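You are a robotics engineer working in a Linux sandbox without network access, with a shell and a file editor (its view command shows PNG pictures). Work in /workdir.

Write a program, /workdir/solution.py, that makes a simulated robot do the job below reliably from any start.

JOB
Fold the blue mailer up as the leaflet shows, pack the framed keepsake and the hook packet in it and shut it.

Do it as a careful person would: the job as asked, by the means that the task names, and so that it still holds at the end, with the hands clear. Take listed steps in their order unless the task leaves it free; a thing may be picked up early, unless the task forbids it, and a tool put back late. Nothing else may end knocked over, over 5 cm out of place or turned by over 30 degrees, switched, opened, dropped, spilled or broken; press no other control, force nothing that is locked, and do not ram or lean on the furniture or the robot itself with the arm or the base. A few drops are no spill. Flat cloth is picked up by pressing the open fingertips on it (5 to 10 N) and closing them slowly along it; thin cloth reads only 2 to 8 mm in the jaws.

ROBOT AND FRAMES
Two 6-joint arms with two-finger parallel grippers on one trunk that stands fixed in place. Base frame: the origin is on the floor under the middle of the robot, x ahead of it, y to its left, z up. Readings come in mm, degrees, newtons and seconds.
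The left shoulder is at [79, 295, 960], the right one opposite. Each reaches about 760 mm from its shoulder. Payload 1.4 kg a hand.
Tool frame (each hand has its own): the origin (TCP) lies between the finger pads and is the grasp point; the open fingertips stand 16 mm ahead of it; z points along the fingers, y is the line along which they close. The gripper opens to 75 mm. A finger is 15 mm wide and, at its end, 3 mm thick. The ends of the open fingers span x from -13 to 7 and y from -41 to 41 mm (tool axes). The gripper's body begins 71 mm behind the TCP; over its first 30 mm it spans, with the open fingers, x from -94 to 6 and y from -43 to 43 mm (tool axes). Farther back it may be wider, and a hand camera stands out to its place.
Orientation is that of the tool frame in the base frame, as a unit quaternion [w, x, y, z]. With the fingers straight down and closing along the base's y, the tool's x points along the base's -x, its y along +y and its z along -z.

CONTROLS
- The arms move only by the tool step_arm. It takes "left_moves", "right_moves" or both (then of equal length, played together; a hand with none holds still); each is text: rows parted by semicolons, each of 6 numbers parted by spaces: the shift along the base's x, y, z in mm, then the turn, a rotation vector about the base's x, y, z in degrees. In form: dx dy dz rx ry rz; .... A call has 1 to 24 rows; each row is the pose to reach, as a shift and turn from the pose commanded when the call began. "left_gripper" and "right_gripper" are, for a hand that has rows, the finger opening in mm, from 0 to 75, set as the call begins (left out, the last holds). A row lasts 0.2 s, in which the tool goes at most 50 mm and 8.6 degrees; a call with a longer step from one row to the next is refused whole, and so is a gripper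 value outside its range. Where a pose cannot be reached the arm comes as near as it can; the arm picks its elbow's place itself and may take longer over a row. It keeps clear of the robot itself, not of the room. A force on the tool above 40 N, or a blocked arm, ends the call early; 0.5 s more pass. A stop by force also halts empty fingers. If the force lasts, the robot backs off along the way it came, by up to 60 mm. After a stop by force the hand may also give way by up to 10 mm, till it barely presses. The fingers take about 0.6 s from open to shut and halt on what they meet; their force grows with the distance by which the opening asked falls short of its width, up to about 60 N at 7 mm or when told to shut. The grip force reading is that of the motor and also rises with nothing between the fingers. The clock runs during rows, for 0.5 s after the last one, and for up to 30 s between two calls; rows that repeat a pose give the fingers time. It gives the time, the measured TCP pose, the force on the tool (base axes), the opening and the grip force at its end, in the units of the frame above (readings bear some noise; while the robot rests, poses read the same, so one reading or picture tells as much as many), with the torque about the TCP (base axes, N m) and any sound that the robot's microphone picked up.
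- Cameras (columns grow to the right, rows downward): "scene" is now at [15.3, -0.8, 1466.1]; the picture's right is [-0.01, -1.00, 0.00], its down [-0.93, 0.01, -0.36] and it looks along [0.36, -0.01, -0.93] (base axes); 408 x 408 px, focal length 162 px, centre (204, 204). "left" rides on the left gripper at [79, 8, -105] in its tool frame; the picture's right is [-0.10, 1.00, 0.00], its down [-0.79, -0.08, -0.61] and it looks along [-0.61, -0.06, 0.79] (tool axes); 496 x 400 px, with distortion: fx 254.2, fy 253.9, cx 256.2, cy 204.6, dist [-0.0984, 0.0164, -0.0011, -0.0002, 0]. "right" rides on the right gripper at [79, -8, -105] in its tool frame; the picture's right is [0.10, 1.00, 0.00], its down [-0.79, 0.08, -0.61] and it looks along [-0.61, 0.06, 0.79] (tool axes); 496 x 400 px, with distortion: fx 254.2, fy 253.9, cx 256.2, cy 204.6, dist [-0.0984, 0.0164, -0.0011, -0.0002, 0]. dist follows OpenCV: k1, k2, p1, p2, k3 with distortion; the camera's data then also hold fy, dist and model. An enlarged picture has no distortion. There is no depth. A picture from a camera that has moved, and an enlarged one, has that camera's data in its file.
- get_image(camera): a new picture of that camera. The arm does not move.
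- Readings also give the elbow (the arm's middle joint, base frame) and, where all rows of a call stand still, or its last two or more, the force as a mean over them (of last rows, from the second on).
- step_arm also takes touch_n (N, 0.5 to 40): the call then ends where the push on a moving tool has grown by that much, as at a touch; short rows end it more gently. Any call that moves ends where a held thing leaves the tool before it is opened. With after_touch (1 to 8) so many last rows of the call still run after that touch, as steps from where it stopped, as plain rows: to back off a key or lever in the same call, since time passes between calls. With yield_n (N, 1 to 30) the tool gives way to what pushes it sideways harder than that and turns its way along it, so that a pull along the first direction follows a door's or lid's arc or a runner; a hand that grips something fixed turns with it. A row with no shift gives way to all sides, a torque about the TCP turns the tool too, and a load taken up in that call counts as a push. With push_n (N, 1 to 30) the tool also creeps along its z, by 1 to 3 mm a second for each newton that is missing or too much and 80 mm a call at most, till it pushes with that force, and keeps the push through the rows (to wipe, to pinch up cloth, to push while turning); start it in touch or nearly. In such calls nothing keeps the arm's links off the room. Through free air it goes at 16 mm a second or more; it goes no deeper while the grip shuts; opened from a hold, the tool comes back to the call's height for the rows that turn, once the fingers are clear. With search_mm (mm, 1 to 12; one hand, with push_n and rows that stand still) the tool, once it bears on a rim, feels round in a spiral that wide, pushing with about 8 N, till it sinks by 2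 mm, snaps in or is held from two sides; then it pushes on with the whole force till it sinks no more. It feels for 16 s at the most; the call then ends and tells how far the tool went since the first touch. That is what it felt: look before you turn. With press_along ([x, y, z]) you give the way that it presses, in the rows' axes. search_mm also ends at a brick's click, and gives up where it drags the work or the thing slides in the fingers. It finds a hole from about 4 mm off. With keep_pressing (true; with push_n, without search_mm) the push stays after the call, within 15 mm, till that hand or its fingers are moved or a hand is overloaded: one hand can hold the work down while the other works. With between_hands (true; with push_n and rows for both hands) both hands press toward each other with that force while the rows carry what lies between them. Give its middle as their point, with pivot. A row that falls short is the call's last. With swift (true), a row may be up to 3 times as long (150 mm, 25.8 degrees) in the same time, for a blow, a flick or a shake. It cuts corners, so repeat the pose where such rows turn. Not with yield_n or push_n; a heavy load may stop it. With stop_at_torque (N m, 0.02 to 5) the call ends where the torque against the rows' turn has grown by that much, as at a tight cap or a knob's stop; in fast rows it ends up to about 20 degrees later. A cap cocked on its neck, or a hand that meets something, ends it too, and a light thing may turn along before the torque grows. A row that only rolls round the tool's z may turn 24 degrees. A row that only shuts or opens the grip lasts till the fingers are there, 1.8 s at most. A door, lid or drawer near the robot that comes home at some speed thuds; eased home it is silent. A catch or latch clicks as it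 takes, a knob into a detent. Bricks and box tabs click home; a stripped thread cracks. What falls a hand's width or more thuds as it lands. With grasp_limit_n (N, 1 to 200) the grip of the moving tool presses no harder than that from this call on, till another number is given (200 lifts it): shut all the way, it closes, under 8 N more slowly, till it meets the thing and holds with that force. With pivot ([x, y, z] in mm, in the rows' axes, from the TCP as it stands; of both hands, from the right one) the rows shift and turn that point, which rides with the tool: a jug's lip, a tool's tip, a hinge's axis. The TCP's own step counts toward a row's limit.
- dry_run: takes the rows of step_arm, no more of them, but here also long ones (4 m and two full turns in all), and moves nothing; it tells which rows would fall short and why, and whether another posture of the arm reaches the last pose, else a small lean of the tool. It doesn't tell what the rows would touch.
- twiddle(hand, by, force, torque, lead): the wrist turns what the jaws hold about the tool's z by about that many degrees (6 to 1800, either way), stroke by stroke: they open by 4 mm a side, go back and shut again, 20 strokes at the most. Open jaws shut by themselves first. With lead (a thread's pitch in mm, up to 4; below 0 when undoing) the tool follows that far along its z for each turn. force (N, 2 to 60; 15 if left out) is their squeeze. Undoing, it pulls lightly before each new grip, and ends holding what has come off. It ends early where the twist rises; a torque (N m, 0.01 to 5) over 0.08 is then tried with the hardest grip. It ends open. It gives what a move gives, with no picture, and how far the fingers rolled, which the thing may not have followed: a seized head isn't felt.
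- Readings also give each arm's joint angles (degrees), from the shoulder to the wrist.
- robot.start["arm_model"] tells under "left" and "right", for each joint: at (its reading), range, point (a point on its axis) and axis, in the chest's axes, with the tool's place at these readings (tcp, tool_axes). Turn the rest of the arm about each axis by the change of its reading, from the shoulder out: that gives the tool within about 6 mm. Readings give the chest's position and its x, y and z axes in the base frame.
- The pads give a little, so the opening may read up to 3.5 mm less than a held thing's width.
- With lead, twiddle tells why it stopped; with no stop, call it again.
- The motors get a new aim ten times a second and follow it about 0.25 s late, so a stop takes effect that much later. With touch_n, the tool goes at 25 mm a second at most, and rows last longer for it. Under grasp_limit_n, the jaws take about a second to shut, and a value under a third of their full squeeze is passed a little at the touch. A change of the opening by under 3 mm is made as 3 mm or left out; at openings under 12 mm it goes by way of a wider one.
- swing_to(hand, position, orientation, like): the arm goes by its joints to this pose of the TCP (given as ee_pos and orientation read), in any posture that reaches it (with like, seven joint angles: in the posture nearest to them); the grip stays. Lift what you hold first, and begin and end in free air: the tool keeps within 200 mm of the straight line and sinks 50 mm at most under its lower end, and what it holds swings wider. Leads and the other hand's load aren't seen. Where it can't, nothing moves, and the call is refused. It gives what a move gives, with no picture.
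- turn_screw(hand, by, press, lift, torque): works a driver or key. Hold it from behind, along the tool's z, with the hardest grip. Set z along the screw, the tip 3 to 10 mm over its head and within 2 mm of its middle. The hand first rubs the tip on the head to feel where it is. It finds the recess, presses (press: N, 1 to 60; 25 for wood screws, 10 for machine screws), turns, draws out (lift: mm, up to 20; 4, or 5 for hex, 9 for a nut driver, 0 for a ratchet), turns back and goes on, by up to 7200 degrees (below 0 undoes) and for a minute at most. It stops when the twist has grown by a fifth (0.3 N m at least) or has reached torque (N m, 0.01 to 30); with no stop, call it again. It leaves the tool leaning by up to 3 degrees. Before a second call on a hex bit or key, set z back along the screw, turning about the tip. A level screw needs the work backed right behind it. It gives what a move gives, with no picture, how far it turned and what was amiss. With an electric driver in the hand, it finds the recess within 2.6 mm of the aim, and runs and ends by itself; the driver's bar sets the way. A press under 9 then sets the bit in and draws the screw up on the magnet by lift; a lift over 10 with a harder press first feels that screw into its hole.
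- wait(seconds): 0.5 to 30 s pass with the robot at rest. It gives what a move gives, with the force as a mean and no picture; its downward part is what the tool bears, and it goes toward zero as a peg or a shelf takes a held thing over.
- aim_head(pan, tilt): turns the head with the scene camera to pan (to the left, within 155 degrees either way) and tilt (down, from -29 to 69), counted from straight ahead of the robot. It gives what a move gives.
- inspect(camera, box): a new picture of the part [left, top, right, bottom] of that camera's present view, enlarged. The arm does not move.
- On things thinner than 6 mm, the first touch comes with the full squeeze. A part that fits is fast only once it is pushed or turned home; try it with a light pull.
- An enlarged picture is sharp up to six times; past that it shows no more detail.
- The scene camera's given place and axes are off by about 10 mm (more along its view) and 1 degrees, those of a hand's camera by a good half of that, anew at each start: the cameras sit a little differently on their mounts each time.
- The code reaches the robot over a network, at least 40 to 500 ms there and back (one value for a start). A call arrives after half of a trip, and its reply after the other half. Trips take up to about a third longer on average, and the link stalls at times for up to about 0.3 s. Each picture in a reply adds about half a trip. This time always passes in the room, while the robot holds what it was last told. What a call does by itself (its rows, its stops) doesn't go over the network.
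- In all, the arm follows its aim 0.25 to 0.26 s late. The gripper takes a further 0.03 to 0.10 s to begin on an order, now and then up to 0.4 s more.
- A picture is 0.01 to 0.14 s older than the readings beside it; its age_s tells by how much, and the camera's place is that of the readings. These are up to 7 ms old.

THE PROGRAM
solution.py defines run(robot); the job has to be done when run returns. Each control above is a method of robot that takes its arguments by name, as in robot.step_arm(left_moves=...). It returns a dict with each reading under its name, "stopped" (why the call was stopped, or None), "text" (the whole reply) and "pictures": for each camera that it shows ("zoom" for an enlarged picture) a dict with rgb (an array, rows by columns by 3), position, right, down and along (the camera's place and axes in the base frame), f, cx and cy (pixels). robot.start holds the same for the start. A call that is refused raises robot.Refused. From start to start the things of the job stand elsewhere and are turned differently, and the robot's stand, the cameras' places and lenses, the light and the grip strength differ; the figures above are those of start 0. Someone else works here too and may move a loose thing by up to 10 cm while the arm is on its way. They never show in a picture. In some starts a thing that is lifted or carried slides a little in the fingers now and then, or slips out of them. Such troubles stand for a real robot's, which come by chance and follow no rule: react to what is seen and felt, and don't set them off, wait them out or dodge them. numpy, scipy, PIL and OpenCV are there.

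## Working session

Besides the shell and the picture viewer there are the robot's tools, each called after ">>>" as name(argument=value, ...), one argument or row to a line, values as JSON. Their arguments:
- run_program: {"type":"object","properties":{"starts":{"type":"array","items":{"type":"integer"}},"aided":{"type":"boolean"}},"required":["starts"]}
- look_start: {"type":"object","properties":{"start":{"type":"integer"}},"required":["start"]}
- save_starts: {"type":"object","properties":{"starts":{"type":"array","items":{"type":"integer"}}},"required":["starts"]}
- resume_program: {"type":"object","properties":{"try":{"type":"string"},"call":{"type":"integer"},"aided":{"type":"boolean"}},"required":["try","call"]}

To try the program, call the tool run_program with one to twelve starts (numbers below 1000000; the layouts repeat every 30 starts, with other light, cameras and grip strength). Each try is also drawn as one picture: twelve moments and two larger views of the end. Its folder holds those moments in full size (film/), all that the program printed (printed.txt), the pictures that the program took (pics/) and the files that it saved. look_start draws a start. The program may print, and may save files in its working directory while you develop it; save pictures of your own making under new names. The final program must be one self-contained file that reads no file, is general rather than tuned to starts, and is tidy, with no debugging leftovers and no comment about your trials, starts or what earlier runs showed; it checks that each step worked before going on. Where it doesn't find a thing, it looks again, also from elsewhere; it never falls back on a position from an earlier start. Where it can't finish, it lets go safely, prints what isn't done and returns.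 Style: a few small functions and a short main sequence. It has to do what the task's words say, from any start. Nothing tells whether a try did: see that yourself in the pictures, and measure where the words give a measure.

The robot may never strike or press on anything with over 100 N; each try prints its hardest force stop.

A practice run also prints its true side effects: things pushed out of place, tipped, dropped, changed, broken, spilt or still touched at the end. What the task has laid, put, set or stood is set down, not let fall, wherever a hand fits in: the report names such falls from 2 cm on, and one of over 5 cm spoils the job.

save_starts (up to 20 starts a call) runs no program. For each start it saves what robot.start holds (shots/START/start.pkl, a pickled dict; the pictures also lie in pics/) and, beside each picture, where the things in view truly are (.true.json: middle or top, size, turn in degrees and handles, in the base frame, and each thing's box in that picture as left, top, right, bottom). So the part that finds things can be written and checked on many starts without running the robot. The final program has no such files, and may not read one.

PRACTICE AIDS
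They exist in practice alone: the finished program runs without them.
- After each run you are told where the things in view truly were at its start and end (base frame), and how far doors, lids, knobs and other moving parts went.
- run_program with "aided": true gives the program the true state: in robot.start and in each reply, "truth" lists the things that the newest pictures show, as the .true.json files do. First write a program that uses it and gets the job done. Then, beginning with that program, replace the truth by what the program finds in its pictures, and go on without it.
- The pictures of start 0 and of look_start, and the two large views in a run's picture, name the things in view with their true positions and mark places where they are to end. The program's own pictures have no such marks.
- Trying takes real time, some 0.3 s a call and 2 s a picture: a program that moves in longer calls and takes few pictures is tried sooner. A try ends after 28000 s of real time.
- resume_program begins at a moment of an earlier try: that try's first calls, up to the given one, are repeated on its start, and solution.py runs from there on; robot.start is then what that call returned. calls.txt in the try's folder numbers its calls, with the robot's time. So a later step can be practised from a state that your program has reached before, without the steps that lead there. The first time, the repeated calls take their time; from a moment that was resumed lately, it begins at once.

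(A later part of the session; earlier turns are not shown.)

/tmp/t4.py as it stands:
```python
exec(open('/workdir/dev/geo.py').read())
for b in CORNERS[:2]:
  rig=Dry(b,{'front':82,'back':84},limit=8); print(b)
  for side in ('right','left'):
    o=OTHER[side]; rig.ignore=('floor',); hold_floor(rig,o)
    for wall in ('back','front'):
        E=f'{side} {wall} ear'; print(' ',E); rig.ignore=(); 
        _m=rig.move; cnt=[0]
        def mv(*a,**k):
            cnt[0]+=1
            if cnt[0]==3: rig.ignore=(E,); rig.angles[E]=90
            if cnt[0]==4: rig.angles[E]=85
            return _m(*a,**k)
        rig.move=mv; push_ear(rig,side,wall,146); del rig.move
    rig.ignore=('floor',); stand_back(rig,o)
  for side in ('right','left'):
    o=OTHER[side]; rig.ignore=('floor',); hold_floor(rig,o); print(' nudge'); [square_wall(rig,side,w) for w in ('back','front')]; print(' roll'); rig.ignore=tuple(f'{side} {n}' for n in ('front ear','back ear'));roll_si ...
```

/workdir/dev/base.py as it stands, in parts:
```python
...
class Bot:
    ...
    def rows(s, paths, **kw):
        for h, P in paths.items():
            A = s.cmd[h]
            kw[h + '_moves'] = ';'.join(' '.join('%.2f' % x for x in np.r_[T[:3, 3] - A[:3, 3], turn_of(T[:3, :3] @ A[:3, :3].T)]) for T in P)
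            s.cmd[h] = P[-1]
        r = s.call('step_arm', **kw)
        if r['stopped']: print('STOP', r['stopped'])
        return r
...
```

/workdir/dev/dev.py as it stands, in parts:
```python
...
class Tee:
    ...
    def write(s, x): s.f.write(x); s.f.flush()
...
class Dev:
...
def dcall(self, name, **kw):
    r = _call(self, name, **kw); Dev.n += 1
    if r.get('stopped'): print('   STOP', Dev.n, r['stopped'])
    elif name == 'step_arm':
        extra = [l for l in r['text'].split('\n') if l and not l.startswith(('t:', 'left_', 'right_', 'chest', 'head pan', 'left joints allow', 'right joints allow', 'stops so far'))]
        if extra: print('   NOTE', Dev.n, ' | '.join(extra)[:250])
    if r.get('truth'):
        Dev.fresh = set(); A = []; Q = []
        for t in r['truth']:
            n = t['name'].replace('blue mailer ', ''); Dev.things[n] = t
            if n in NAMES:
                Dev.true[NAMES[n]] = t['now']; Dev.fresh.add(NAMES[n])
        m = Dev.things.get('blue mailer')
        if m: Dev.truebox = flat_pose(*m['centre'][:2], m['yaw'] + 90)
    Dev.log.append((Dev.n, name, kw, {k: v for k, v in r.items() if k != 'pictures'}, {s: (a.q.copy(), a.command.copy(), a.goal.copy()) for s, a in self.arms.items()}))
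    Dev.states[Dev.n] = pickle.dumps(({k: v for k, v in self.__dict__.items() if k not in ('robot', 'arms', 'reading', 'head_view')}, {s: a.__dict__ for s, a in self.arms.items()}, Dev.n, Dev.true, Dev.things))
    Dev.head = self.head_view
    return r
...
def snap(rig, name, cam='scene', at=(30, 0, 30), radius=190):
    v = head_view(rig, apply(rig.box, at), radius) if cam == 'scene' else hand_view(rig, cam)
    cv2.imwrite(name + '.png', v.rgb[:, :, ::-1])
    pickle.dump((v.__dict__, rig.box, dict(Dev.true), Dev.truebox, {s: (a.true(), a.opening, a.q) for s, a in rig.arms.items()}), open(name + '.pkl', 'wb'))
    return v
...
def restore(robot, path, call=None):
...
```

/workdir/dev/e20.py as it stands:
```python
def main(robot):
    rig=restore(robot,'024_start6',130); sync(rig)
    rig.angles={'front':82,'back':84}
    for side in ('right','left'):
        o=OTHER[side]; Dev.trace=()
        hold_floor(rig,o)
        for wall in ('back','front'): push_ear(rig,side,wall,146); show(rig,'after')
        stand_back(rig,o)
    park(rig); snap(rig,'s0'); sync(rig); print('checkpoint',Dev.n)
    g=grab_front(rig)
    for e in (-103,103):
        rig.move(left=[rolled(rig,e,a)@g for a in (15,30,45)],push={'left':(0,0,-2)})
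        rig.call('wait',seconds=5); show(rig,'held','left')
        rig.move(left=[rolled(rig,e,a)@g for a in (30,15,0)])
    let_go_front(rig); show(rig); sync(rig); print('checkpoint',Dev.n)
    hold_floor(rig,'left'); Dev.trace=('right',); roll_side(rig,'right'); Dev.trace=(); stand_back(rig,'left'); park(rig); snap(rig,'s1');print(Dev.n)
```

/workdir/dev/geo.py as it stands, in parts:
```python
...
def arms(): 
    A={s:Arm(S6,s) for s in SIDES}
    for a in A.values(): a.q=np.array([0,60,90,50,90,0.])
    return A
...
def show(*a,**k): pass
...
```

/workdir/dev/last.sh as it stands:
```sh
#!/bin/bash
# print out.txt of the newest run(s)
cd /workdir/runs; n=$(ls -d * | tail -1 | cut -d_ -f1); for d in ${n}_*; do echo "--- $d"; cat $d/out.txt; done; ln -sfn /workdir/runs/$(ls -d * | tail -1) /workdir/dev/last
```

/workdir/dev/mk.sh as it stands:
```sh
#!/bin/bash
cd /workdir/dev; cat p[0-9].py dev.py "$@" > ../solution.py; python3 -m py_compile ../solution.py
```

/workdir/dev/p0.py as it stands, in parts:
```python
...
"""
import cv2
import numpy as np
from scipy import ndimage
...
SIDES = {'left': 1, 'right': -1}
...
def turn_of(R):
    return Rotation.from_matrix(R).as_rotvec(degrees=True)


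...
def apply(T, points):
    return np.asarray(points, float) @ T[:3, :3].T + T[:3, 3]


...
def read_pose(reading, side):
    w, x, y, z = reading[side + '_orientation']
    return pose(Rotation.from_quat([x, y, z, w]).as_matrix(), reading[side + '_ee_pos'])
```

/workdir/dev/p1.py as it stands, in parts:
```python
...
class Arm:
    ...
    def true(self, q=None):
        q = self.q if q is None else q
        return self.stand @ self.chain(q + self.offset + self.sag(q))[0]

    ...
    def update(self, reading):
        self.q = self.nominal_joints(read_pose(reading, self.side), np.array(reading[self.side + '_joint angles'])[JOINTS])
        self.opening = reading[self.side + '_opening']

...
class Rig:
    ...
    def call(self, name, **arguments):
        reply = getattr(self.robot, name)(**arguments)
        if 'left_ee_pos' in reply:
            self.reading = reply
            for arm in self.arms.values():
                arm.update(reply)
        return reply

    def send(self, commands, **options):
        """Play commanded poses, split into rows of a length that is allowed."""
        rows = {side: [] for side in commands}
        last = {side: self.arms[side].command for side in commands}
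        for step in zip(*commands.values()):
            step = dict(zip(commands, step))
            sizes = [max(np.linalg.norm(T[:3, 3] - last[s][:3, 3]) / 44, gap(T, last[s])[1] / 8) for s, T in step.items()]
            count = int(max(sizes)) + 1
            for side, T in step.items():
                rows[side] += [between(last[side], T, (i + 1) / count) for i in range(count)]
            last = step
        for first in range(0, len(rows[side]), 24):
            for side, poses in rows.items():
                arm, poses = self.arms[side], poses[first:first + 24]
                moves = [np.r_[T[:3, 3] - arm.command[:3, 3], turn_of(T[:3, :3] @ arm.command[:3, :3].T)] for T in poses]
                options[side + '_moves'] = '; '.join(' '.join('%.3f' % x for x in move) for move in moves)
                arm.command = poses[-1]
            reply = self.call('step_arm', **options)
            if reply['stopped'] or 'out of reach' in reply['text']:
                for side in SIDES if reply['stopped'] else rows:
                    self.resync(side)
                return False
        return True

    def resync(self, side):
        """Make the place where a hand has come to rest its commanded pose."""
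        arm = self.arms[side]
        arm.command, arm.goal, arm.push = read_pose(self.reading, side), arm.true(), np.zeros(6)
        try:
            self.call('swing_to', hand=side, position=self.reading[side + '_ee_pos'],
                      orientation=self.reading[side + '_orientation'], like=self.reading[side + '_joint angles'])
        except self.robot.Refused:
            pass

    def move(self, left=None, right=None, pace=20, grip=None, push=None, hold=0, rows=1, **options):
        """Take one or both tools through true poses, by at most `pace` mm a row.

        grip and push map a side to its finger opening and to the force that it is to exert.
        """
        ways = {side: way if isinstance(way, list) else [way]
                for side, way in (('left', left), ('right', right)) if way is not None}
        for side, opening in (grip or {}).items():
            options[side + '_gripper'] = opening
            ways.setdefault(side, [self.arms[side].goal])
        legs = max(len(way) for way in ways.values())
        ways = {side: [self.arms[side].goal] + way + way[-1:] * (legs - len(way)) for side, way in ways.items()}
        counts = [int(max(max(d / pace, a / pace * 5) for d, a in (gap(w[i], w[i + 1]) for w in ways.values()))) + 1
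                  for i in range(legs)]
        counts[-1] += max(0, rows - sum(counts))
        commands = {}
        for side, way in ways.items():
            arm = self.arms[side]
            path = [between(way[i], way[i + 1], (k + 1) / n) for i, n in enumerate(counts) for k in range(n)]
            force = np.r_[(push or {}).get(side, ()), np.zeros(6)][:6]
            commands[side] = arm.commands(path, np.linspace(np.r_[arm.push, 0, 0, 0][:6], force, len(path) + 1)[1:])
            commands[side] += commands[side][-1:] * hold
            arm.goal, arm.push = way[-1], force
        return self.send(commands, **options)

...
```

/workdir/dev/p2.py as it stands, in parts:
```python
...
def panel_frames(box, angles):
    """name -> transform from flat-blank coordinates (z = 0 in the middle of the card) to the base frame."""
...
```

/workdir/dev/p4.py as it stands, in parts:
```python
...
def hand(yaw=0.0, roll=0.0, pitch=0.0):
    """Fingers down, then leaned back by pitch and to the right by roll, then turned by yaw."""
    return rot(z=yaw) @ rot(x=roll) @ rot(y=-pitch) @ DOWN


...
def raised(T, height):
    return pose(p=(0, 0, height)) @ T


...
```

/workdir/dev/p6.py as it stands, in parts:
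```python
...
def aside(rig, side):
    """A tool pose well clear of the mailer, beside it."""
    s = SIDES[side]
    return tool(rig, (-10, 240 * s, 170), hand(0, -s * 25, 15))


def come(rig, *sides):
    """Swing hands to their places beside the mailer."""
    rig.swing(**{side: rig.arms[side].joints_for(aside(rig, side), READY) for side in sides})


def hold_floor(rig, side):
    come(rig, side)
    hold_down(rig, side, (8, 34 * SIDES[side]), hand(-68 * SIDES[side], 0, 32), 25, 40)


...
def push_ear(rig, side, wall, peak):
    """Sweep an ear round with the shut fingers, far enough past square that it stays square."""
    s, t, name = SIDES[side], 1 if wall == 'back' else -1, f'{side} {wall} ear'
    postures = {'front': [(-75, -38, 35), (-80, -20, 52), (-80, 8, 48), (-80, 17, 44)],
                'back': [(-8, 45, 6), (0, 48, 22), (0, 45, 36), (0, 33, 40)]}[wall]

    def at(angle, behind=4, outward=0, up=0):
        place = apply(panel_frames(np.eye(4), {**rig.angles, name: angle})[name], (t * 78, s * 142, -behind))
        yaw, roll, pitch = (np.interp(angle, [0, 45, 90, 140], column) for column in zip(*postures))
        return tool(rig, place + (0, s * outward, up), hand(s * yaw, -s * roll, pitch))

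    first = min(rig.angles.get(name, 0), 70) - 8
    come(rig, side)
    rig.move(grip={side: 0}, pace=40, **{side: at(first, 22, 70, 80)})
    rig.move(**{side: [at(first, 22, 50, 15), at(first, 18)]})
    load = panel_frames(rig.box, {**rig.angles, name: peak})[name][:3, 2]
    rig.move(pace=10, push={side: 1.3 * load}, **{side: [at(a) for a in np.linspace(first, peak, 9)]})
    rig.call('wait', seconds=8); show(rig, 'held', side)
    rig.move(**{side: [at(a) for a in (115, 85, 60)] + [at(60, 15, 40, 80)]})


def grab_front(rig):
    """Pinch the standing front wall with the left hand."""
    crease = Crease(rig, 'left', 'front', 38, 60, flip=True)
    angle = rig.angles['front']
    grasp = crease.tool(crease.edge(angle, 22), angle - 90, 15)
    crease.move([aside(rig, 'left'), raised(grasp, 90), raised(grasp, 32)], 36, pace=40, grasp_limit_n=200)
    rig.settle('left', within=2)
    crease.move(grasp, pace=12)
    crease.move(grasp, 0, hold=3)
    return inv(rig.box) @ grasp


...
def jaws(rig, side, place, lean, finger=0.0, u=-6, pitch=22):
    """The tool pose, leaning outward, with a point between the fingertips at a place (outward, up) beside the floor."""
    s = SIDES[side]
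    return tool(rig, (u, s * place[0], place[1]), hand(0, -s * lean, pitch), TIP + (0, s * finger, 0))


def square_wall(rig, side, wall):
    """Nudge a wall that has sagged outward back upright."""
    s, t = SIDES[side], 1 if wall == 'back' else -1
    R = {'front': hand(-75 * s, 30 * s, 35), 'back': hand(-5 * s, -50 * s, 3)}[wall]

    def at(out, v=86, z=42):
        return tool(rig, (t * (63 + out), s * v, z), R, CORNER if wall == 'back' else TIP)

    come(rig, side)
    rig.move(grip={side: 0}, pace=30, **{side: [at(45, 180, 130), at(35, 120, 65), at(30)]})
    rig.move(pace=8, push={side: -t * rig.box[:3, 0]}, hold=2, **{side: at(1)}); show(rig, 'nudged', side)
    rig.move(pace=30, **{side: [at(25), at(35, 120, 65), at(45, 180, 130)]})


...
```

```bash
cd /workdir/dev; python3 - <<'EOF'
s=open('p6.py').read()
s=s.replace("(8, 34 * SIDES[side]), hand(-68 * SIDES[side], 0, 32), 25, 40)","(-14, 42 * SIDES[side]), hand(-15 * SIDES[side], -14 * SIDES[side], 26), 25, 0)")
s=s.replace("[(-75, -38, 35), (-80, -20, 52), (-80, 8, 48), (-80, 17, 44)]","[(-80, -22, 33), (-80, -14, 45), (-80, 8, 46), (-80, 17, 44)]")
s=s.replace("""        place = apply(panel_frames(np.eye(4), {**rig.angles, name: angle})[name], (t * 78, s * 142, -behind))
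""","""        height = np.interp(angle, [0, 75, 145], [12, 31, 13])
        place = apply(panel_frames(np.eye(4), {**rig.angles, name: angle})[name], (t * (61.5 + height), s * 144, -behind))
""")
s=s.replace("'back': hand(-5 * s, -50 * s, 3)}","'back': hand(8 * s, -62 * s, -10)}")
s=s.replace("[at(45, 180, 130), at(35, 120, 65), at(30)]","[at(25, 200, 110), at(30, 130, 60), at(28)]").replace("[at(25), at(35, 120, 65), at(45, 180, 130)]","[at(25), at(28, 130, 60), at(25, 200, 110)]")
open('p6.py','w').write(s)
s=open('/tmp/t4.py').read().replace("print(' nudge');","print(' nudge'); rig.angles.update(front=90,back=90);")
open('/tmp/t4.py','w').write(s)
EOF
python3 /tmp/t4.py | grep -v "ear$"
```

```text
(395, 40, 0)
  mv:8  r.tip-ro 7 
  hold_down:20  r.body-rfe 7 
  hold_down:21  r.body-rfe 7 
  mv:25  l.tip-lo 7 
  let_up:32  r.body-rfe 7 
  hold_down:37  l.body-lfe 7 
  hold_down:38  l.body-lfe 7 
 nudge
  square_wall:41  r.tip-B -15, r.tip-rbe -0, r.finger-rw 2, r.tip-rw 3, r.tip-L 6 
  square_wall:45  r.tip-F -17, r.tip-rfe 2 
 roll
  let_up:63  l.tip-floor -53, l.body-lw 7 
  let_up:64  l.body-lw 7 
  hold_down:67  r.body-rw 7 
  hold_down:68  r.body-rw 7 
  hold_down:69  r.body-rw 7 
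 nudge
  square_wall:72  l.tip-B -15, l.tip-lbe -0, l.finger-lw 2, l.tip-lw 3, l.tip-L 6 
  square_wall:76  l.tip-F -17, l.tip-lfe 2 
 roll
  let_up:94  r.tip-floor -53, r.body-rw 7 
  let_up:95  r.body-rw 7 
(435, 180, 0)
  mv:8  r.tip-ro 7 
  hold_down:20  r.body-rfe 7 
  hold_down:21  r.body-rfe 7 
  mv:23 miss 0mm 12deg  [-24  72  28  85  48 -28]
  mv:24 miss 0mm 11deg  [-16  86  21  85  47 -26]
  mv:25  l.tip-lo 7 
  let_up:32  r.body-rfe 7 
  hold_down:37  l.body-lfe 7 
  hold_down:38  l.body-lfe 7 
 nudge
  square_wall:41  r.tip-B -15, r.tip-rbe -0, r.finger-rw 2, r.tip-rw 3, r.tip-L 6 
  square_wall:45  r.tip-F -17, r.tip-rfe 2 
 roll
  let_up:63  l.tip-floor -53, l.body-lw 7 
  let_up:64  l.body-lw 7 
  hold_down:67  r.body-rw 7 
  hold_down:68  r.body-rw 7 
  hold_down:69  r.body-rw 7 
 nudge
  square_wall:71 miss 0mm 21deg  [-14  87  22  85  31 -16]
  square_wall:72 miss 0mm 7deg l.tip-B -16, l.body-lw -3, l.finger-lw -1, l.tip-lbe -1, l.tip-lw 1 [-15  81  35  85  32 -22]
  square_wall:73 miss 0mm 21deg  [-27  73  31  85  34 -19]
  square_wall:76  l.tip-F -17, l.tip-lfe 2 
 roll
  let_up:94  r.tip-floor -53, r.body-rw 7 
  let_up:95  r.body-rw 7 
```

```bash
cd /workdir/dev; python3 - <<'EOF'
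s=open('p6.py').read()
s=s.replace("hand(-15 * SIDES[side], -14 * SIDES[side], 26), 25, 0)","hand(-22 * SIDES[side], -6 * SIDES[side], 26), 25, 0)")
s=s.replace("""    crease.move([aside(rig, 'left'), raised(grasp, 90), raised(grasp, 32)], 36""","""    come(rig, 'left')
    crease.move([raised(grasp, 90), raised(grasp, 32)], 36""")
open('p6.py','w').write(s)
s=open('e20.py').read()
s=s.replace("hold_floor(rig,'left'); Dev.trace=('right',);","hold_floor(rig,'left'); [square_wall(rig,'right',w) for w in ('back','front')]; show(rig); print('checkpoint',Dev.n); Dev.trace=('right',);")
s=s.replace("    rig.angles={'front':82,'back':84}","    rig.angles={'front':82,'back':84}; rig.move(right=raised(rig.arms['right'].goal,30))")
open('e20.py','w').write(s)
EOF
python3 /tmp/t4.py | grep -v "ear$" | grep -v square_wall | head -30; ./mk.sh e20.py
```

```text
(395, 40, 0)
  mv:8  r.tip-ro 7 
  mv:25  l.tip-lo 7 
 nudge
 roll
  go:58  r.finger-other 7 
  let_up:63  l.tip-floor -53, l.body-L 6 
  let_up:64  l.body-T 6, l.body-L 6 
  hold_down:67  r.body-L 6, r.body-T 6 
  hold_down:68  r.body-L 6 
  hold_down:69  r.body-L 6 
 nudge
 roll
  go:89  l.finger-other 7 
  let_up:94  r.tip-floor -53, r.body-L 6 
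  let_up:95  r.body-T 6, r.body-L 6 
(435, 180, 0)
  mv:8  r.tip-ro 7 
  mv:23 miss 0mm 12deg  [-24  72  28  85  48 -28]
  mv:24 miss 0mm 11deg  [-16  86  21  85  47 -26]
  mv:25  l.tip-lo 7 
 nudge
 roll
  go:58  r.finger-other 7 
  let_up:63  l.tip-floor -53, l.body-L 6 
  let_up:64  l.body-T 6, l.body-L 6 
  hold_down:67  r.body-L 6, r.body-T 6 
  hold_down:68  r.body-L 6 
  hold_down:69  r.body-L 6 
 nudge
```

>>> resume_program(
  try="024_start6",
  call=130,
  aided=true,
)

```text
start 6: the program ran to its end; ended at 494 s after 102 calls; force stops 0; side effects: none; picture: runs/028_start6/film.png
truly, at the start (base frame, mm): blue mailer middle [372.0, 51.0, 741.0], turned -91.0 degrees; framed keepsake middle [372.0, -333.0, 754.0], turned 138.0 degrees; blue mailer inside top [376.0, 51.0, 743.0], turned -91.0 degrees; hook packet middle [447.0, -260.0, 754.0], turned 129.0 degrees; goods board middle [404.0, -302.0, 743.0], turned 134.0 degrees; blue mailer right inner wall middle [369.0, -150.0, 741.0], turned to 0.0 degrees (shut 90.0, open 0.0); blue mailer front wall middle [280.0, 52.0, 741.0], turned to 0.0 degrees (shut 90.0, open 0.0); blue mailer right wall top middle [370.0, -117.0, 741.0], turned to 0.0 degrees (shut 90.0, open 0.0); blue mailer left front ear middle [283.0, 179.0, 741.0], turned to -0.0 degrees (shut 90.0, open 0.0); blue mailer right outer wall middle [370.0, -83.0, 741.0], turned to 0.0 degrees (shut 90.0, open 0.0); blue mailer right front ear middle [280.0, -75.0, 741.0], turned to -0.0 degrees (shut 90.0, open 0.0); blue mailer left outer wall middle [373.0, 185.0, 741.0], turned to 0.0 degrees (shut 90.0, open 0.0); blue mailer right back ear middle [461.0, -78.0, 741.0], turned to 0.0 degrees (shut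 90.0, open 0.0); blue mailer left wall top middle [374.0, 219.0, 741.0], turned to 0.0 degrees (shut 90.0, open 0.0); blue mailer back wall middle [464.0, 50.0, 741.0], turned to -0.0 degrees (shut 90.0, open 0.0); blue mailer left inner wall middle [374.0, 252.0, 741.0], turned to 0.0 degrees (shut 90.0, open 0.0)
truly, at the end (base frame, mm): blue mailer middle [376.0, 54.0, 741.0], turned -93.0 degrees; framed keepsake middle [372.0, -333.0, 754.0], turned 138.0 degrees; blue mailer inside top [380.0, 54.0, 743.0], turned -93.0 degrees; hook packet middle [447.0, -260.0, 754.0], turned 129.0 degrees; goods board middle [405.0, -302.0, 743.0], turned 134.0 degrees; blue mailer left inner wall middle [385.0, 248.0, 776.0], turned to 0.9 degrees (shut 90.0, open 0.0); blue mailer left wall top middle [383.0, 217.0, 764.0], turned to 0.8 degrees (shut 90.0, open 0.0); blue mailer left outer wall middle [382.0, 186.0, 752.0], turned to 20.3 degrees (shut 90.0, open 0.0); blue mailer left front ear middle [343.0, 157.0, 774.0], turned to 85.9 degrees (shut 90.0, open 0.0); blue mailer left lid wing middle [456.0, 165.0, 863.0], turned to 0.7 degrees (shut 90.0, open 0.0); blue mailer left back ear middle [418.0, 156.0, 774.0], turned to 81.8 degrees (shut 90.0, open 0.0); blue mailer right wall top middle [369.0, -86.0, 793.0], turned to 52.8 degrees (shut 90.0, open 0.0)
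truly, parts that move: blue mailer right inner wall turns from 90 (shut) to 0 (open) degrees: 0 at the start, 0 to 112 on the way, 57.4 at the end; blue mailer front wall turns from 90 (shut) to 0 (open) degrees: 0 at the start, 0 to 85.1 on the way, 83.2 at the end; blue mailer right wall top turns from 90 (shut) to 0 (open) degrees: 0 at the start, 0 to 92.6 on the way, 52.8 at the end; blue mailer left front ear turns from 90 (shut) to 0 (open) degrees: -0 at the start, -0.7 to 147.6 on the way, 85.9 at the end; blue mailer right outer wall turns from 90 (shut) to 0 (open) degrees: 0 at the start, 0 to 90.8 on the way, 51.7 at the end; blue mailer right front ear turns from 90 (shut) to 0 (open) degrees: -0 at the start, -1.1 to 146.4 on the way, 86.7 at the end; blue mailer left outer wall turns from 90 (shut) to 0 (open) degrees: 0 at the start, 0 to 45.2 on the way, 20.3 at the end; blue mailer right back ear turns from 90 (shut) to 0 (open) degrees: 0 at the start, -1.7 to 148.1 on the way, 87.1 at the end
```

```bash
cd /workdir/dev; ./last.sh | cut -c1-220
```

```text
--- 028_start6
#143 held | F=82 B=74 lbe=-6 rbe=147 | r [ 38.4 -60.2  26. ] e[3.3 5.5 8.8] F[-3 -3  3] o0 p[1 1 0]
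#144 after | F=82 B=74 lbe=-6 rbe=87
#150 held | F=78 B=74 lbe=-6 rfe=146 rbe=87 | r [-42.1 -66.6  18. ] e[-6.4 -0.9 -0.1] F[-3 -3  3] o0 p[-1  1  0]
#151 after | F=78 B=74 lbe=-6 rfe=87 rbe=87
#166 held | F=78 B=74 lbe=140 rfe=87 rbe=87 | l [40.  66.6 21.8] e[4.9 0.8 4.5] F[-4  2  4] o0 p[ 1 -1  0]
#167 after | F=78 B=74 lbe=83 rfe=87 rbe=87
#173 held | F=78 B=74 lfe=147 lbe=83 rfe=87 rbe=87 | l [-39.9  67.4  17. ] e[-4.3  1.7 -1.1] F[0 2 2] o0 p[-1 -1  0]
#174 after | F=78 B=74 lfe=87 lbe=83 rfe=87 rbe=87
checkpoint 179
#187 held | d(-1 -27 0) tilt 45 z 74 F=78 B=74 lfe=87 lbe=83 rfe=86 rbe=86 ro=45 | l [-69.9 -34.6 125.3] e[-0.2  1.1  1.3] F[-4  9  3] o2 p[ 0  0 -2]
#190 held | d(1 30 0) tilt 45 z 74 F=78 B=74 lfe=86 lbe=82 lo=45 rfe=86 rbe=86 ro=22 | l [-68.6  80.1  78.4] e[ 1.2 -1.1 -0. ] F[-1  0  8] o2 p[ 0  0 -2]
#193  | d(2 2 0) F=78 B=74 lfe=86 lbe=82 lo=22 rfe=86 rbe=86? ro=22?
checkpoint 193
#204 nudged | F=78 B=90 lfe=86 lbe=82 lo=21 rfe=86 rbe=86 ro=22 | r [ 70.3 -89.   35.9] e[ 0.3 -3.1 -5.6] F[ 8 -1 -5] o0 p[-1  0  0]
#208 nudged | F=84 B=84 lfe=86 lbe=82 lo=21 rfe=86 rbe=86 ro=22 | r [-67.7 -86.3  40. ] e[-3.7 -0.3 -2. ] F[-4 -3  3] o0 p[1 0 0]
#209  | F=83 B=84 lfe=86 lbe=82 lo=21 rfe=86 rbe=86? ro=22?
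checkpoint 209
#211 . | F=83 B=84 lfe=86 lbe=82 lo=21 rfe=86 rbe=86? ro=22? | r [ -14.2 -260.8   64. ] e[-8.2  1.2 -6. ] F[0 0 2] o0
#212 . | F=83 B=84 lfe=86 lbe=82 lo=21 rfe=86 rbe=86 ro=22 | r [ -10.8 -216.7   16.6] e[-4.8  0.3 -1.4] F[ 0 -1  4] o0
#213 . | F=83 B=84 lfe=86 lbe=82 lo=21 rfe=87 rbe=87 ro=78 rr=6 ri=5 | r [  -9.3 -120.   106.8] e[-3.3 -2.8 -5.2] F[-3 -4  2] o0
#214 . | F=83 B=84 lfe=86 lbe=82 lo=21 rfe=88 rbe=88 ro=81 rr=6 ri=5 | r [  -8.8 -121.6  101.1] e[-2.8  0.6 -2.3] F[0 0 3] o20
#215 . | F=83 B=84 lfe=86 lbe=82 lo=21 rfe=88 rbe=88 ro=80 rr=6 ri=5 | r [  -9.2 -127.4   90.7] e[-3.2 -0.2 -4.1] F[0 1 4] o40
#216 . | F=83 B=84 lfe=86 lbe=82 lo=21 rfe=88 rbe=88 ro=81 rr=6 ri=5 | r [  -9.5 -132.1   82.5] e[-3.5  0.6 -2.7] F[0 0 4] o62
#217 . | F=83 B=84 lfe=86 lbe=82 lo=21 rfe=90 rbe=90 ro=90 rr=13 ri=11 | r [  -5.9 -102.    75.8] e[ 0.1 -3.1 -2.8] F[-3 -5  5] o65
#218 . | F=83 B=84 lfe=86 lbe=82 lo=21 rfe=93 rbe=94 ro=91 rr=47 ri=13 | r [ -6.2 -89.3  67.8] e[-0.2 -3.4 -1.3] F[-1 -3 -2] o62
#219 . | F=83 B=84 lfe=86 lbe=82 lo=21 rfe=94 rbe=94 ro=91 rr=76 ri=11 | r [ -4.  -79.4  59.7] e[2.  0.1 2.9] F[-4 -5  3] o58
#220 . | F=84 B=84 lfe=86 lbe=82 lo=21 rfe=93 rbe=90 ro=90 rr=88 ri=20 | r [ -2.5 -77.4  49.2] e[3.5 1.9 5.8] F[-4 -5  4] o52
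#221 . | F=85 B=85 lfe=86 lbe=82 lo=21 rfe=92 rbe=90 ro=90 rr=90 ri=44 | r [ -0.7 -82.6  36.3] e[5.3 2.2 7.1] F[-2 -3  4] o40
   STOP 222 stopped in row 3 (right hand): the held thing left the tool; the commanded pose is now the measured one
#224 . | F=85 B=85 lfe=86 lbe=82 lo=21 rfe=92 rbe=90 ro=90 rr=93 ri=62 | r [  0.4 -90.4  30.2] e[-0.1  0.1  0. ] F[ 0 -1  2] o27
#225 . | d(2 8 0) F=84 B=84 lfe=86 lbe=82 lo=21 rfe=90 rbe=90 ro=90 rr=68 ri=112 | r [  1.9 -90.6  28. ] e[ 7.9  9.4 13. ] F[1 1 9] o9
#226 . | d(-1 -4 1) F=84 B=84 lfe=86 lbe=82 lo=20 rfe=89 rbe=89 ro=89 rr=73 ri=89 | r [ -2.3 -95.2  18.9] e[3.7 4.8 3.9] F[0 0 4] o26
#227 . | d(-7 -8 0) F=83 B=83 lfe=86 lbe=82 lo=20 rfe=87 rbe=89? ro=89? rr=53 ri=89? | r [  -7.7 -239.   167.8] e[ 2.3  1.  -2.2] F[ 0  0 -3] o26
232
real 324 s
```

```bash
cd /workdir/dev; python3 - <<'EOF'
s=open('p1.py').read()
i=s.index("        for first in range(0, len(rows[side]), 24):"); j=s.index("    def resync")
s=s[:i]+'''        done, count = 0, len(rows[side])
        while done < count:
            for side, poses in rows.items():
                arm, poses = self.arms[side], poses[done:done + 24]
                moves = [np.r_[T[:3, 3] - arm.command[:3, 3], turn_of(T[:3, :3] @ arm.command[:3, :3].T)] for T in poses]
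                options[side + '_moves'] = '; '.join(' '.join('%.3f' % x for x in move) for move in moves)
                arm.command = poses[-1]
            reply = self.call('step_arm', **options)
            if reply['stopped'] or 'out of reach' in reply['text']:
                row = re.search(r'row (\\d+).*left the tool', reply['stopped'] or '')
                go_on = bool(row) and not carrying
                self.recover(SIDES if reply['stopped'] else rows, () if go_on else rows)
                if not go_on:
                    return False
                rest = {side: poses[min(done + int(row[1]), count - 1):] for side, poses in rows.items()}
                return self.send(rest, **{key: value for key, value in options.items() if not key.endswith('_moves')})
            done += 24
        return True

    def recover(self, sides, abandoned):
        """After a stop, make the places where the hands rest their commanded poses, and renew any pressure."""
        pressing = {side: [arm.command] for side in sides for arm in [self.arms[side]]
                    if side not in abandoned and arm.holding}
        for side in sides:
            arm = self.arms[side]
            arm.command = read_pose(self.reading, side)
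            if side in abandoned:
                arm.goal, arm.push = arm.true(), np.zeros(6)
            try:
                self.call('swing_to', hand=side, position=self.reading[side + '_ee_pos'],
                          orientation=self.reading[side + '_orientation'], like=self.reading[side + '_joint angles'])
            except self.robot.Refused:
                pass
        if pressing:
            self.send(pressing, carrying=True)

'''+s[s.index("    def move(self, left"):]
s=s.replace("def send(self, commands, **options):","def send(self, commands, carrying=False, **options):")
s=s.replace("""self.recover(SIDES if reply['stopped'] else rows, () if go_on else rows)""","""self.recover(SIDES if reply['stopped'] else rows, rows, go_on)""")
s=s.replace("def recover(self, sides, abandoned):","def recover(self, sides, moving, go_on):").replace("""        pressing = {side: [arm.command] for side in sides for arm in [self.arms[side]]
                    if side not in abandoned and arm.holding}""","""        pressing = {side: [self.arms[side].command] for side in sides if side not in moving and self.arms[side].push.any()}""").replace("if side in abandoned:","if side in moving and not go_on:")
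open('p1.py','w').write(s)
s=open('p0.py').read().replace("import cv2\n","import re\n\nimport cv2\n"); open('p0.py','w').write(s)
s=open('dev.py').read().replace("    if r.get('stopped'): print","    if r.get('sound') or r.get('sounds'): print('   SOUND', Dev.n, r.get('sound') or r.get('sounds'))\n    if r.get('stopped'): print"); open('dev.py','w').write(s)
s=open('p6.py').read().replace("hold=2, **{side: at(1)})","hold=2, **{side: at(1 if wall == 'back' else -3)})"); open('p6.py','w').write(s)
EOF
cat > e21.py <<'EOF'
def main(robot):
    rig=restore(robot,'028_start6',221); side='right'; Dev.trace=(side,)
    def go(way, opening=None, **options):
        rig.move(grip=None if opening is None else {side: opening}, **{side: way}, **options)
    go(jaws(rig, side, (105, 24), 0, 13), 26, pace=10, rows=3)
    go(jaws(rig, side, (100, 22), 0), 0, hold=6, grasp_limit_n=12); print(rig.reading['right_finger_force'])
    for z,f in ((19,5),(16,10),(13,15),(12,20)):
        go(jaws(rig, side, (100, z), 0), push={side:(0,0,-f)}, hold=2); print(rig.reading['text'][-200:].replace('\n',' | '))
    go(jaws(rig, side, (100, 15), 0), 26, hold=2)
    go([jaws(rig, side, (100, 85), 0), aside(rig, side)]); snap(rig,'s0'); show(rig); print(Dev.n)
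EOF
./mk.sh e21.py
```

```text
(no output)
```

>>> resume_program(
  try="028_start6",
  call=221,
  aided=true,
)

```text
start 6: the program ran to its end; ended at 490 s after 9 calls; force stops 0; side effects: mailer is still touched; picture: runs/029_start6/film.png
truly, at the start (base frame, mm): blue mailer middle [372.0, 51.0, 741.0], turned -91.0 degrees; framed keepsake middle [372.0, -333.0, 754.0], turned 138.0 degrees; blue mailer inside top [376.0, 51.0, 743.0], turned -91.0 degrees; hook packet middle [447.0, -260.0, 754.0], turned 129.0 degrees; goods board middle [404.0, -302.0, 743.0], turned 134.0 degrees; blue mailer right inner wall middle [369.0, -150.0, 741.0], turned to 0.0 degrees (shut 90.0, open 0.0); blue mailer front wall middle [280.0, 52.0, 741.0], turned to 0.0 degrees (shut 90.0, open 0.0); blue mailer right wall top middle [370.0, -117.0, 741.0], turned to 0.0 degrees (shut 90.0, open 0.0); blue mailer left front ear middle [283.0, 179.0, 741.0], turned to -0.0 degrees (shut 90.0, open 0.0); blue mailer right outer wall middle [370.0, -83.0, 741.0], turned to 0.0 degrees (shut 90.0, open 0.0); blue mailer right front ear middle [280.0, -75.0, 741.0], turned to -0.0 degrees (shut 90.0, open 0.0); blue mailer left outer wall middle [373.0, 185.0, 741.0], turned to 0.0 degrees (shut 90.0, open 0.0); blue mailer right back ear middle [461.0, -78.0, 741.0], turned to 0.0 degrees (shut 90.0, open 0.0); blue mailer left wall top middle [374.0, 219.0, 741.0], turned to 0.0 degrees (shut 90.0, open 0.0); blue mailer back wall middle [464.0, 50.0, 741.0], turned to -0.0 degrees (shut 90.0, open 0.0); blue mailer left inner wall middle [374.0, 252.0, 741.0], turned to 0.0 degrees (shut 90.0, open 0.0)
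truly, at the end (base frame, mm): blue mailer middle [382.0, 62.0, 741.0], turned -93.0 degrees; framed keepsake middle [372.0, -333.0, 754.0], turned 138.0 degrees; blue mailer inside top [386.0, 62.0, 743.0], turned -93.0 degrees; hook packet middle [447.0, -260.0, 754.0], turned 129.0 degrees; blue mailer left front ear middle [350.0, 166.0, 774.0], turned to 86.1 degrees (shut 90.0, open 0.0); blue mailer front wall middle [317.0, 65.0, 772.0], turned to 83.2 degrees (shut 90.0, open 0.0); blue mailer left back ear middle [425.0, 164.0, 773.0], turned to 81.9 degrees (shut 90.0, open 0.0); blue mailer left outer wall middle [389.0, 194.0, 753.0], turned to 21.3 degrees (shut 90.0, open 0.0); blue mailer back wall middle [447.0, 59.0, 772.0], turned to 84.1 degrees (shut 90.0, open 0.0); blue mailer left wall top middle [390.0, 225.0, 765.0], turned to 1.0 degrees (shut 90.0, open 0.0); blue mailer lid middle [456.0, 59.0, 862.0], turned to -0.1 degrees (shut 90.0, open 0.0); blue mailer right front ear middle [340.0, -37.0, 774.0], turned to 86.7 degrees (shut 90.0, open 0.0); blue mailer left inner wall middle [392.0, 256.0, 778.0], turned to 1.1 degrees (shut 90.0, open 0.0); blue mailer left lid wing middle [462.0, 173.0, 863.0], turned to 0.7 degrees (shut 90.0, open 0.0); blue mailer right wall top middle [375.0, -78.0, 793.0], turned to 52.8 degrees (shut 90.0, open 0.0); blue mailer right outer wall middle [376.0, -60.0, 766.0], turned to 51.6 degrees (shut 90.0, open 0.0)
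truly, parts that move: blue mailer right inner wall turns from 90 (shut) to 0 (open) degrees: 0 at the start, 0 to 73.5 on the way, 73.5 at the end; blue mailer front wall turns from 90 (shut) to 0 (open) degrees: 0 at the start, 0 to 85.1 on the way, 83.2 at the end; blue mailer right wall top turns from 90 (shut) to 0 (open) degrees: 0 at the start, 0 to 92.6 on the way, 52.8 at the end; blue mailer left front ear turns from 90 (shut) to 0 (open) degrees: -0 at the start, -0.7 to 147.6 on the way, 86.1 at the end; blue mailer right outer wall turns from 90 (shut) to 0 (open) degrees: 0 at the start, 0 to 90.8 on the way, 51.6 at the end; blue mailer right front ear turns from 90 (shut) to 0 (open) degrees: -0 at the start, -1.1 to 146.4 on the way, 86.7 at the end; blue mailer left outer wall turns from 90 (shut) to 0 (open) degrees: 0 at the start, 0 to 45.2 on the way, 21.3 at the end; blue mailer right back ear turns from 90 (shut) to 0 (open) degrees: 0 at the start, -1.7 to 148.1 on the way, 87.1 at the end
```

```bash
cd /workdir/dev; ./last.sh | cut -c1-220
```

```text
--- 029_start6
#222 . | F=85 B=85 lfe=86 lbe=82 lo=21 rfe=93 rbe=90 ro=90 rr=93 ri=63 | r [  0.3 -91.4  32.9] e[6.3 0.6 8.9] F[-1  1  6] o25
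#223 . | F=85 B=85 lfe=86 lbe=82 lo=21 rfe=90 rbe=90 ro=90 rr=91 ri=71 | r [  0.2 -93.9  31.6] e[6.2 6.1 9.6] F[2 3 9] o20
10.2
#224 . | F=85 B=85 lfe=86 lbe=82 lo=21 rfe=90 rbe=90 ro=90 rr=91 ri=71 | r [  0.1 -94.4  31. ] e[ 6.1  5.6 12. ] F[ 0  2 16] o20 p[ 0  0 -5]
 joints allow a turn about the tool's z of: [70.0, -170.0] | chest position: [-0.5, -0.0, 959.9] | chest axes: [[1.0, 0.0, 0.0005], [0.0, 1.0, 0.0001], [-0.0005, -0.0001, 1.0]] | head pan, tilt: [5.0, 62.0]
#225 . | F=85 B=85 lfe=86 lbe=82 lo=21 rfe=90 rbe=90 ro=90 rr=91 ri=71 | r [ -0.6 -94.5  29.4] e[ 5.4  5.5 13.4] F[-2  1 20] o20 p[  0   0 -10]
 joints allow a turn about the tool's z of: [70.0, -170.0] | chest position: [-0.6, -0.0, 959.9] | chest axes: [[1.0, 0.0, 0.0005], [0.0, 1.0, 0.0001], [-0.0005, -0.0001, 1.0]] | head pan, tilt: [5.0, 62.0]
#226 . | F=85 B=85 lfe=86 lbe=82 lo=21 rfe=90 rbe=90 ro=90 rr=91 ri=71 | r [ -1.8 -95.9  25.4] e[ 4.2  4.1 12.4] F[-3 -2 26] o20 p[  0   0 -15]
 joints allow a turn about the tool's z of: [70.0, -170.0] | chest position: [-0.6, -0.0, 959.9] | chest axes: [[1.0, 0.0, 0.0006], [0.0, 1.0, 0.0001], [-0.0006, -0.0001, 1.0]] | head pan, tilt: [5.0, 62.0]
#227 . | F=85 B=85 lfe=86 lbe=82 lo=21 rfe=90 rbe=90 ro=90 rr=91 ri=71 | r [ -4.3 -97.6  19.9] e[1.7 2.4 7.9] F[-3 -2 29] o21 p[  0   0 -20]
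t joints allow a turn about the tool's z of: [70.0, -170.0] | chest position: [-0.5, 0.0, 960.0] | chest axes: [[1.0, 0.0, 0.0007], [0.0, 1.0, 0.0001], [-0.0007, -0.0001, 1.0]] | head pan, tilt: [5.0, 62.0]
#228 . | F=85 B=85 lfe=86 lbe=82 lo=21 rfe=89 rbe=89 ro=89 rr=90 ri=74 | r [ -5.5 -91.5   6.4] e[ 0.5  8.5 -8.6] F[-1 -1 -2] o26
#229 . | F=83 B=84 lfe=86 lbe=82 lo=21 rfe=87 rbe=87 ro=89? rr=53 ri=74? | r [  -9.2 -241.5  167.4] e[ 0.8 -1.5 -2.6] F[ 0  1 -4] o26
#230  | F=83 B=84 lfe=86 lbe=82 lo=21 rfe=87 rbe=87 ro=89? rr=53 ri=74?
230
real 23 s
```

```bash
cd /workdir/dev; cat > e21.py <<'EOF'
def main(robot):
    rig=restore(robot,'028_start6',221); side='right'; Dev.trace=(side,)
    def go(way, opening=None, **options):
        rig.move(grip=None if opening is None else {side: opening}, **{side: way}, **options)
    go(jaws(rig, side, (105, 20), 0, 13), 26, pace=10, rows=3, push={side:(0,0,-3)})
    go(jaws(rig, side, (100, 22), 0), 0, hold=6, grasp_limit_n=45); print(rig.reading['right_finger_force'])
    go(jaws(rig, side, (100, 22), 0), 0, hold=3, grasp_limit_n=11); print(rig.reading['right_finger_force'])
    for z,f in ((22,8),(20,14),(18,19)):
        go(jaws(rig, side, (100, z), 0), push={side:(0,0,-f)}, hold=2)
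    go(jaws(rig, side, (100, 22), 0), rows=3)
    go(jaws(rig, side, (100, 22), 0), 26, hold=2, grasp_limit_n=200)
    go([jaws(rig, side, (100, 85), 0), aside(rig, side)]); snap(rig,'s0'); show(rig); print(Dev.n)
EOF
./mk.sh e21.py
```

```text
(no output)
```

>>> resume_program(
  try="028_start6",
  call=221,
  aided=true,
)

```text
start 6: the program ran to its end; ended at 491 s after 10 calls; force stops 0; side effects: mailer is still touched; picture: runs/030_start6/film.png
truly, at the start (base frame, mm): blue mailer middle [372.0, 51.0, 741.0], turned -91.0 degrees; framed keepsake middle [372.0, -333.0, 754.0], turned 138.0 degrees; blue mailer inside top [376.0, 51.0, 743.0], turned -91.0 degrees; hook packet middle [447.0, -260.0, 754.0], turned 129.0 degrees; goods board middle [404.0, -302.0, 743.0], turned 134.0 degrees; blue mailer right inner wall middle [369.0, -150.0, 741.0], turned to 0.0 degrees (shut 90.0, open 0.0); blue mailer front wall middle [280.0, 52.0, 741.0], turned to 0.0 degrees (shut 90.0, open 0.0); blue mailer right wall top middle [370.0, -117.0, 741.0], turned to 0.0 degrees (shut 90.0, open 0.0); blue mailer left front ear middle [283.0, 179.0, 741.0], turned to -0.0 degrees (shut 90.0, open 0.0); blue mailer right outer wall middle [370.0, -83.0, 741.0], turned to 0.0 degrees (shut 90.0, open 0.0); blue mailer right front ear middle [280.0, -75.0, 741.0], turned to -0.0 degrees (shut 90.0, open 0.0); blue mailer left outer wall middle [373.0, 185.0, 741.0], turned to 0.0 degrees (shut 90.0, open 0.0); blue mailer right back ear middle [461.0, -78.0, 741.0], turned to 0.0 degrees (shut 90.0, open 0.0); blue mailer left wall top middle [374.0, 219.0, 741.0], turned to 0.0 degrees (shut 90.0, open 0.0); blue mailer back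 wall middle [464.0, 50.0, 741.0], turned to -0.0 degrees (shut 90.0, open 0.0); blue mailer left inner wall middle [374.0, 252.0, 741.0], turned to 0.0 degrees (shut 90.0, open 0.0)
truly, at the end (base frame, mm): blue mailer middle [383.0, 62.0, 741.0], turned -93.0 degrees; framed keepsake middle [372.0, -333.0, 754.0], turned 138.0 degrees; blue mailer inside top [387.0, 62.0, 743.0], turned -93.0 degrees; hook packet middle [447.0, -260.0, 754.0], turned 129.0 degrees; blue mailer left front ear middle [350.0, 166.0, 774.0], turned to 86.1 degrees (shut 90.0, open 0.0); blue mailer front wall middle [318.0, 65.0, 772.0], turned to 83.2 degrees (shut 90.0, open 0.0); blue mailer left back ear middle [425.0, 164.0, 773.0], turned to 81.9 degrees (shut 90.0, open 0.0); blue mailer left outer wall middle [389.0, 194.0, 753.0], turned to 21.3 degrees (shut 90.0, open 0.0); blue mailer back wall middle [447.0, 59.0, 772.0], turned to 84.1 degrees (shut 90.0, open 0.0); blue mailer left wall top middle [391.0, 225.0, 765.0], turned to 1.0 degrees (shut 90.0, open 0.0); blue mailer lid middle [457.0, 58.0, 862.0], turned to -0.2 degrees (shut 90.0, open 0.0); blue mailer right front ear middle [340.0, -38.0, 774.0], turned to 86.2 degrees (shut 90.0, open 0.0); blue mailer left inner wall middle [392.0, 256.0, 778.0], turned to 1.1 degrees (shut 90.0, open 0.0); blue mailer left lid wing middle [462.0, 173.0, 863.0], turned to 0.7 degrees (shut 90.0, open 0.0); blue mailer right back ear middle [415.0, -41.0, 773.0], turned to 87.1 degrees (shut 90.0, open 0.0); blue mailer right inner wall middle [377.0, -48.0, 803.0], turned to 64.5 degrees (shut 90.0, open 0.0)
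truly, parts that move: blue mailer right inner wall turns from 90 (shut) to 0 (open) degrees: 0 at the start, 0 to 112.1 on the way, 64.5 at the end; blue mailer front wall turns from 90 (shut) to 0 (open) degrees: 0 at the start, 0 to 85.1 on the way, 83.2 at the end; blue mailer right wall top turns from 90 (shut) to 0 (open) degrees: 0 at the start, 0 to 93.2 on the way, 68.2 at the end; blue mailer left front ear turns from 90 (shut) to 0 (open) degrees: -0 at the start, -0 to 86.1 on the way, 86.1 at the end; blue mailer right outer wall turns from 90 (shut) to 0 (open) degrees: 0 at the start, 0 to 90.1 on the way, 88.8 at the end; blue mailer right front ear turns from 90 (shut) to 0 (open) degrees: -0 at the start, -0 to 92.5 on the way, 86.2 at the end; blue mailer left outer wall turns from 90 (shut) to 0 (open) degrees: 0 at the start, 0 to 21.3 on the way, 21.3 at the end; blue mailer right back ear turns from 90 (shut) to 0 (open) degrees: 0 at the start, 0 to 89.7 on the way, 87.1 at the end
```

```bash
cd /workdir/dev; ./last.sh | cut -c1-220
```

```text
--- 030_start6
#222 . | F=85 B=85 lfe=86 lbe=82 lo=21 rfe=92 rbe=90 ro=90 rr=93 ri=67 | r [ -1.4 -92.   23.9] e[ 4.6 -0.   3.9] F[0 0 7] o25 p[ 0  0 -3]
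#223 . | F=84 B=85 lfe=86 lbe=82 lo=21 rfe=90 rbe=90 ro=90 rr=68 ri=112 | r [ -2.3 -97.6  24.9] e[3.7 2.4 2.9] F[4 4 0] o8
43.6
#224 . | F=84 B=85 lfe=86 lbe=82 lo=21 rfe=90 rbe=90 ro=90 rr=68 ri=112 | r [ -2.7 -97.7  24.4] e[3.3 2.3 2.4] F[ 0 -1  3] o8
43.3
#225 . | F=84 B=85 lfe=86 lbe=82 lo=21 rfe=90 rbe=90 ro=90 rr=68 ri=112 | r [ -3.7 -98.   23.4] e[2.3 2.  1.4] F[ 1 -1 11] o8 p[ 0  0 -8]
#226 . | F=84 B=85 lfe=86 lbe=82 lo=21 rfe=90 rbe=90 ro=90 rr=68 ri=112 | r [ -4.  -99.   22.6] e[2.  1.  2.6] F[ 2  1 20] o8 p[  0   0 -14]
#227 . | F=84 B=85 lfe=86 lbe=82 lo=21 rfe=90 rbe=90 ro=90 rr=68 ri=112 | r [  -6.6 -101.    19.5] e[-0.6 -1.   1.5] F[ 0 -1 26] o8 p[  0   0 -19]
#228 . | F=84 B=85 lfe=86 lbe=82 lo=21 rfe=90 rbe=90 ro=90 rr=68 ri=112 | r [ -2.  -97.9  24.7] e[4.  2.1 2.7] F[0 0 0] o8
#229 . | F=84 B=84 lfe=86 lbe=82 lo=21 rfe=89 rbe=89 ro=89 rr=68 ri=96 | r [ -2.7 -94.7  24.3] e[3.3 5.3 2.3] F[-1 -1  3] o27
#230 . | F=83 B=84 lfe=86 lbe=82 lo=21 rfe=86 rbe=87 ro=89? rr=68? ri=64 | r [  -8.1 -240.6  167.7] e[ 1.9 -0.6 -2.3] F[ 1  0 -3] o27
#231  | F=83 B=84 lfe=86 lbe=82 lo=21 rfe=86 rbe=87 ro=89? rr=68? ri=64
231
real 26 s
```

```bash
cd /workdir/dev; cat > e21.py <<'EOF'
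def main(robot):
    rig=restore(robot,'030_start6',223); side='right'; Dev.trace=(side,)
    def go(way, opening=None, **options):
        rig.move(grip=None if opening is None else {side: opening}, **{side: way}, **options)
    go(jaws(rig, side, (100, 25), 0), 14, hold=3, grasp_limit_n=200)
    go(jaws(rig, side, (100, 25), 0), 0, hold=6, grasp_limit_n=12); print(rig.reading['right_finger_force'])
    for z,f in ((22,8),(20,14),(18,19)):
        go(jaws(rig, side, (100, z), 0), push={side:(0,0,-f)}, hold=2)
    go(jaws(rig, side, (100, 20), 0), rows=3)
    go(jaws(rig, side, (100, 20), 0), 26, hold=2, grasp_limit_n=200)
    go([jaws(rig, side, (100, 85), 0), aside(rig, side)]); snap(rig,'s0'); show(rig); print(Dev.n)
EOF
./mk.sh e21.py
```

```text
(no output)
```

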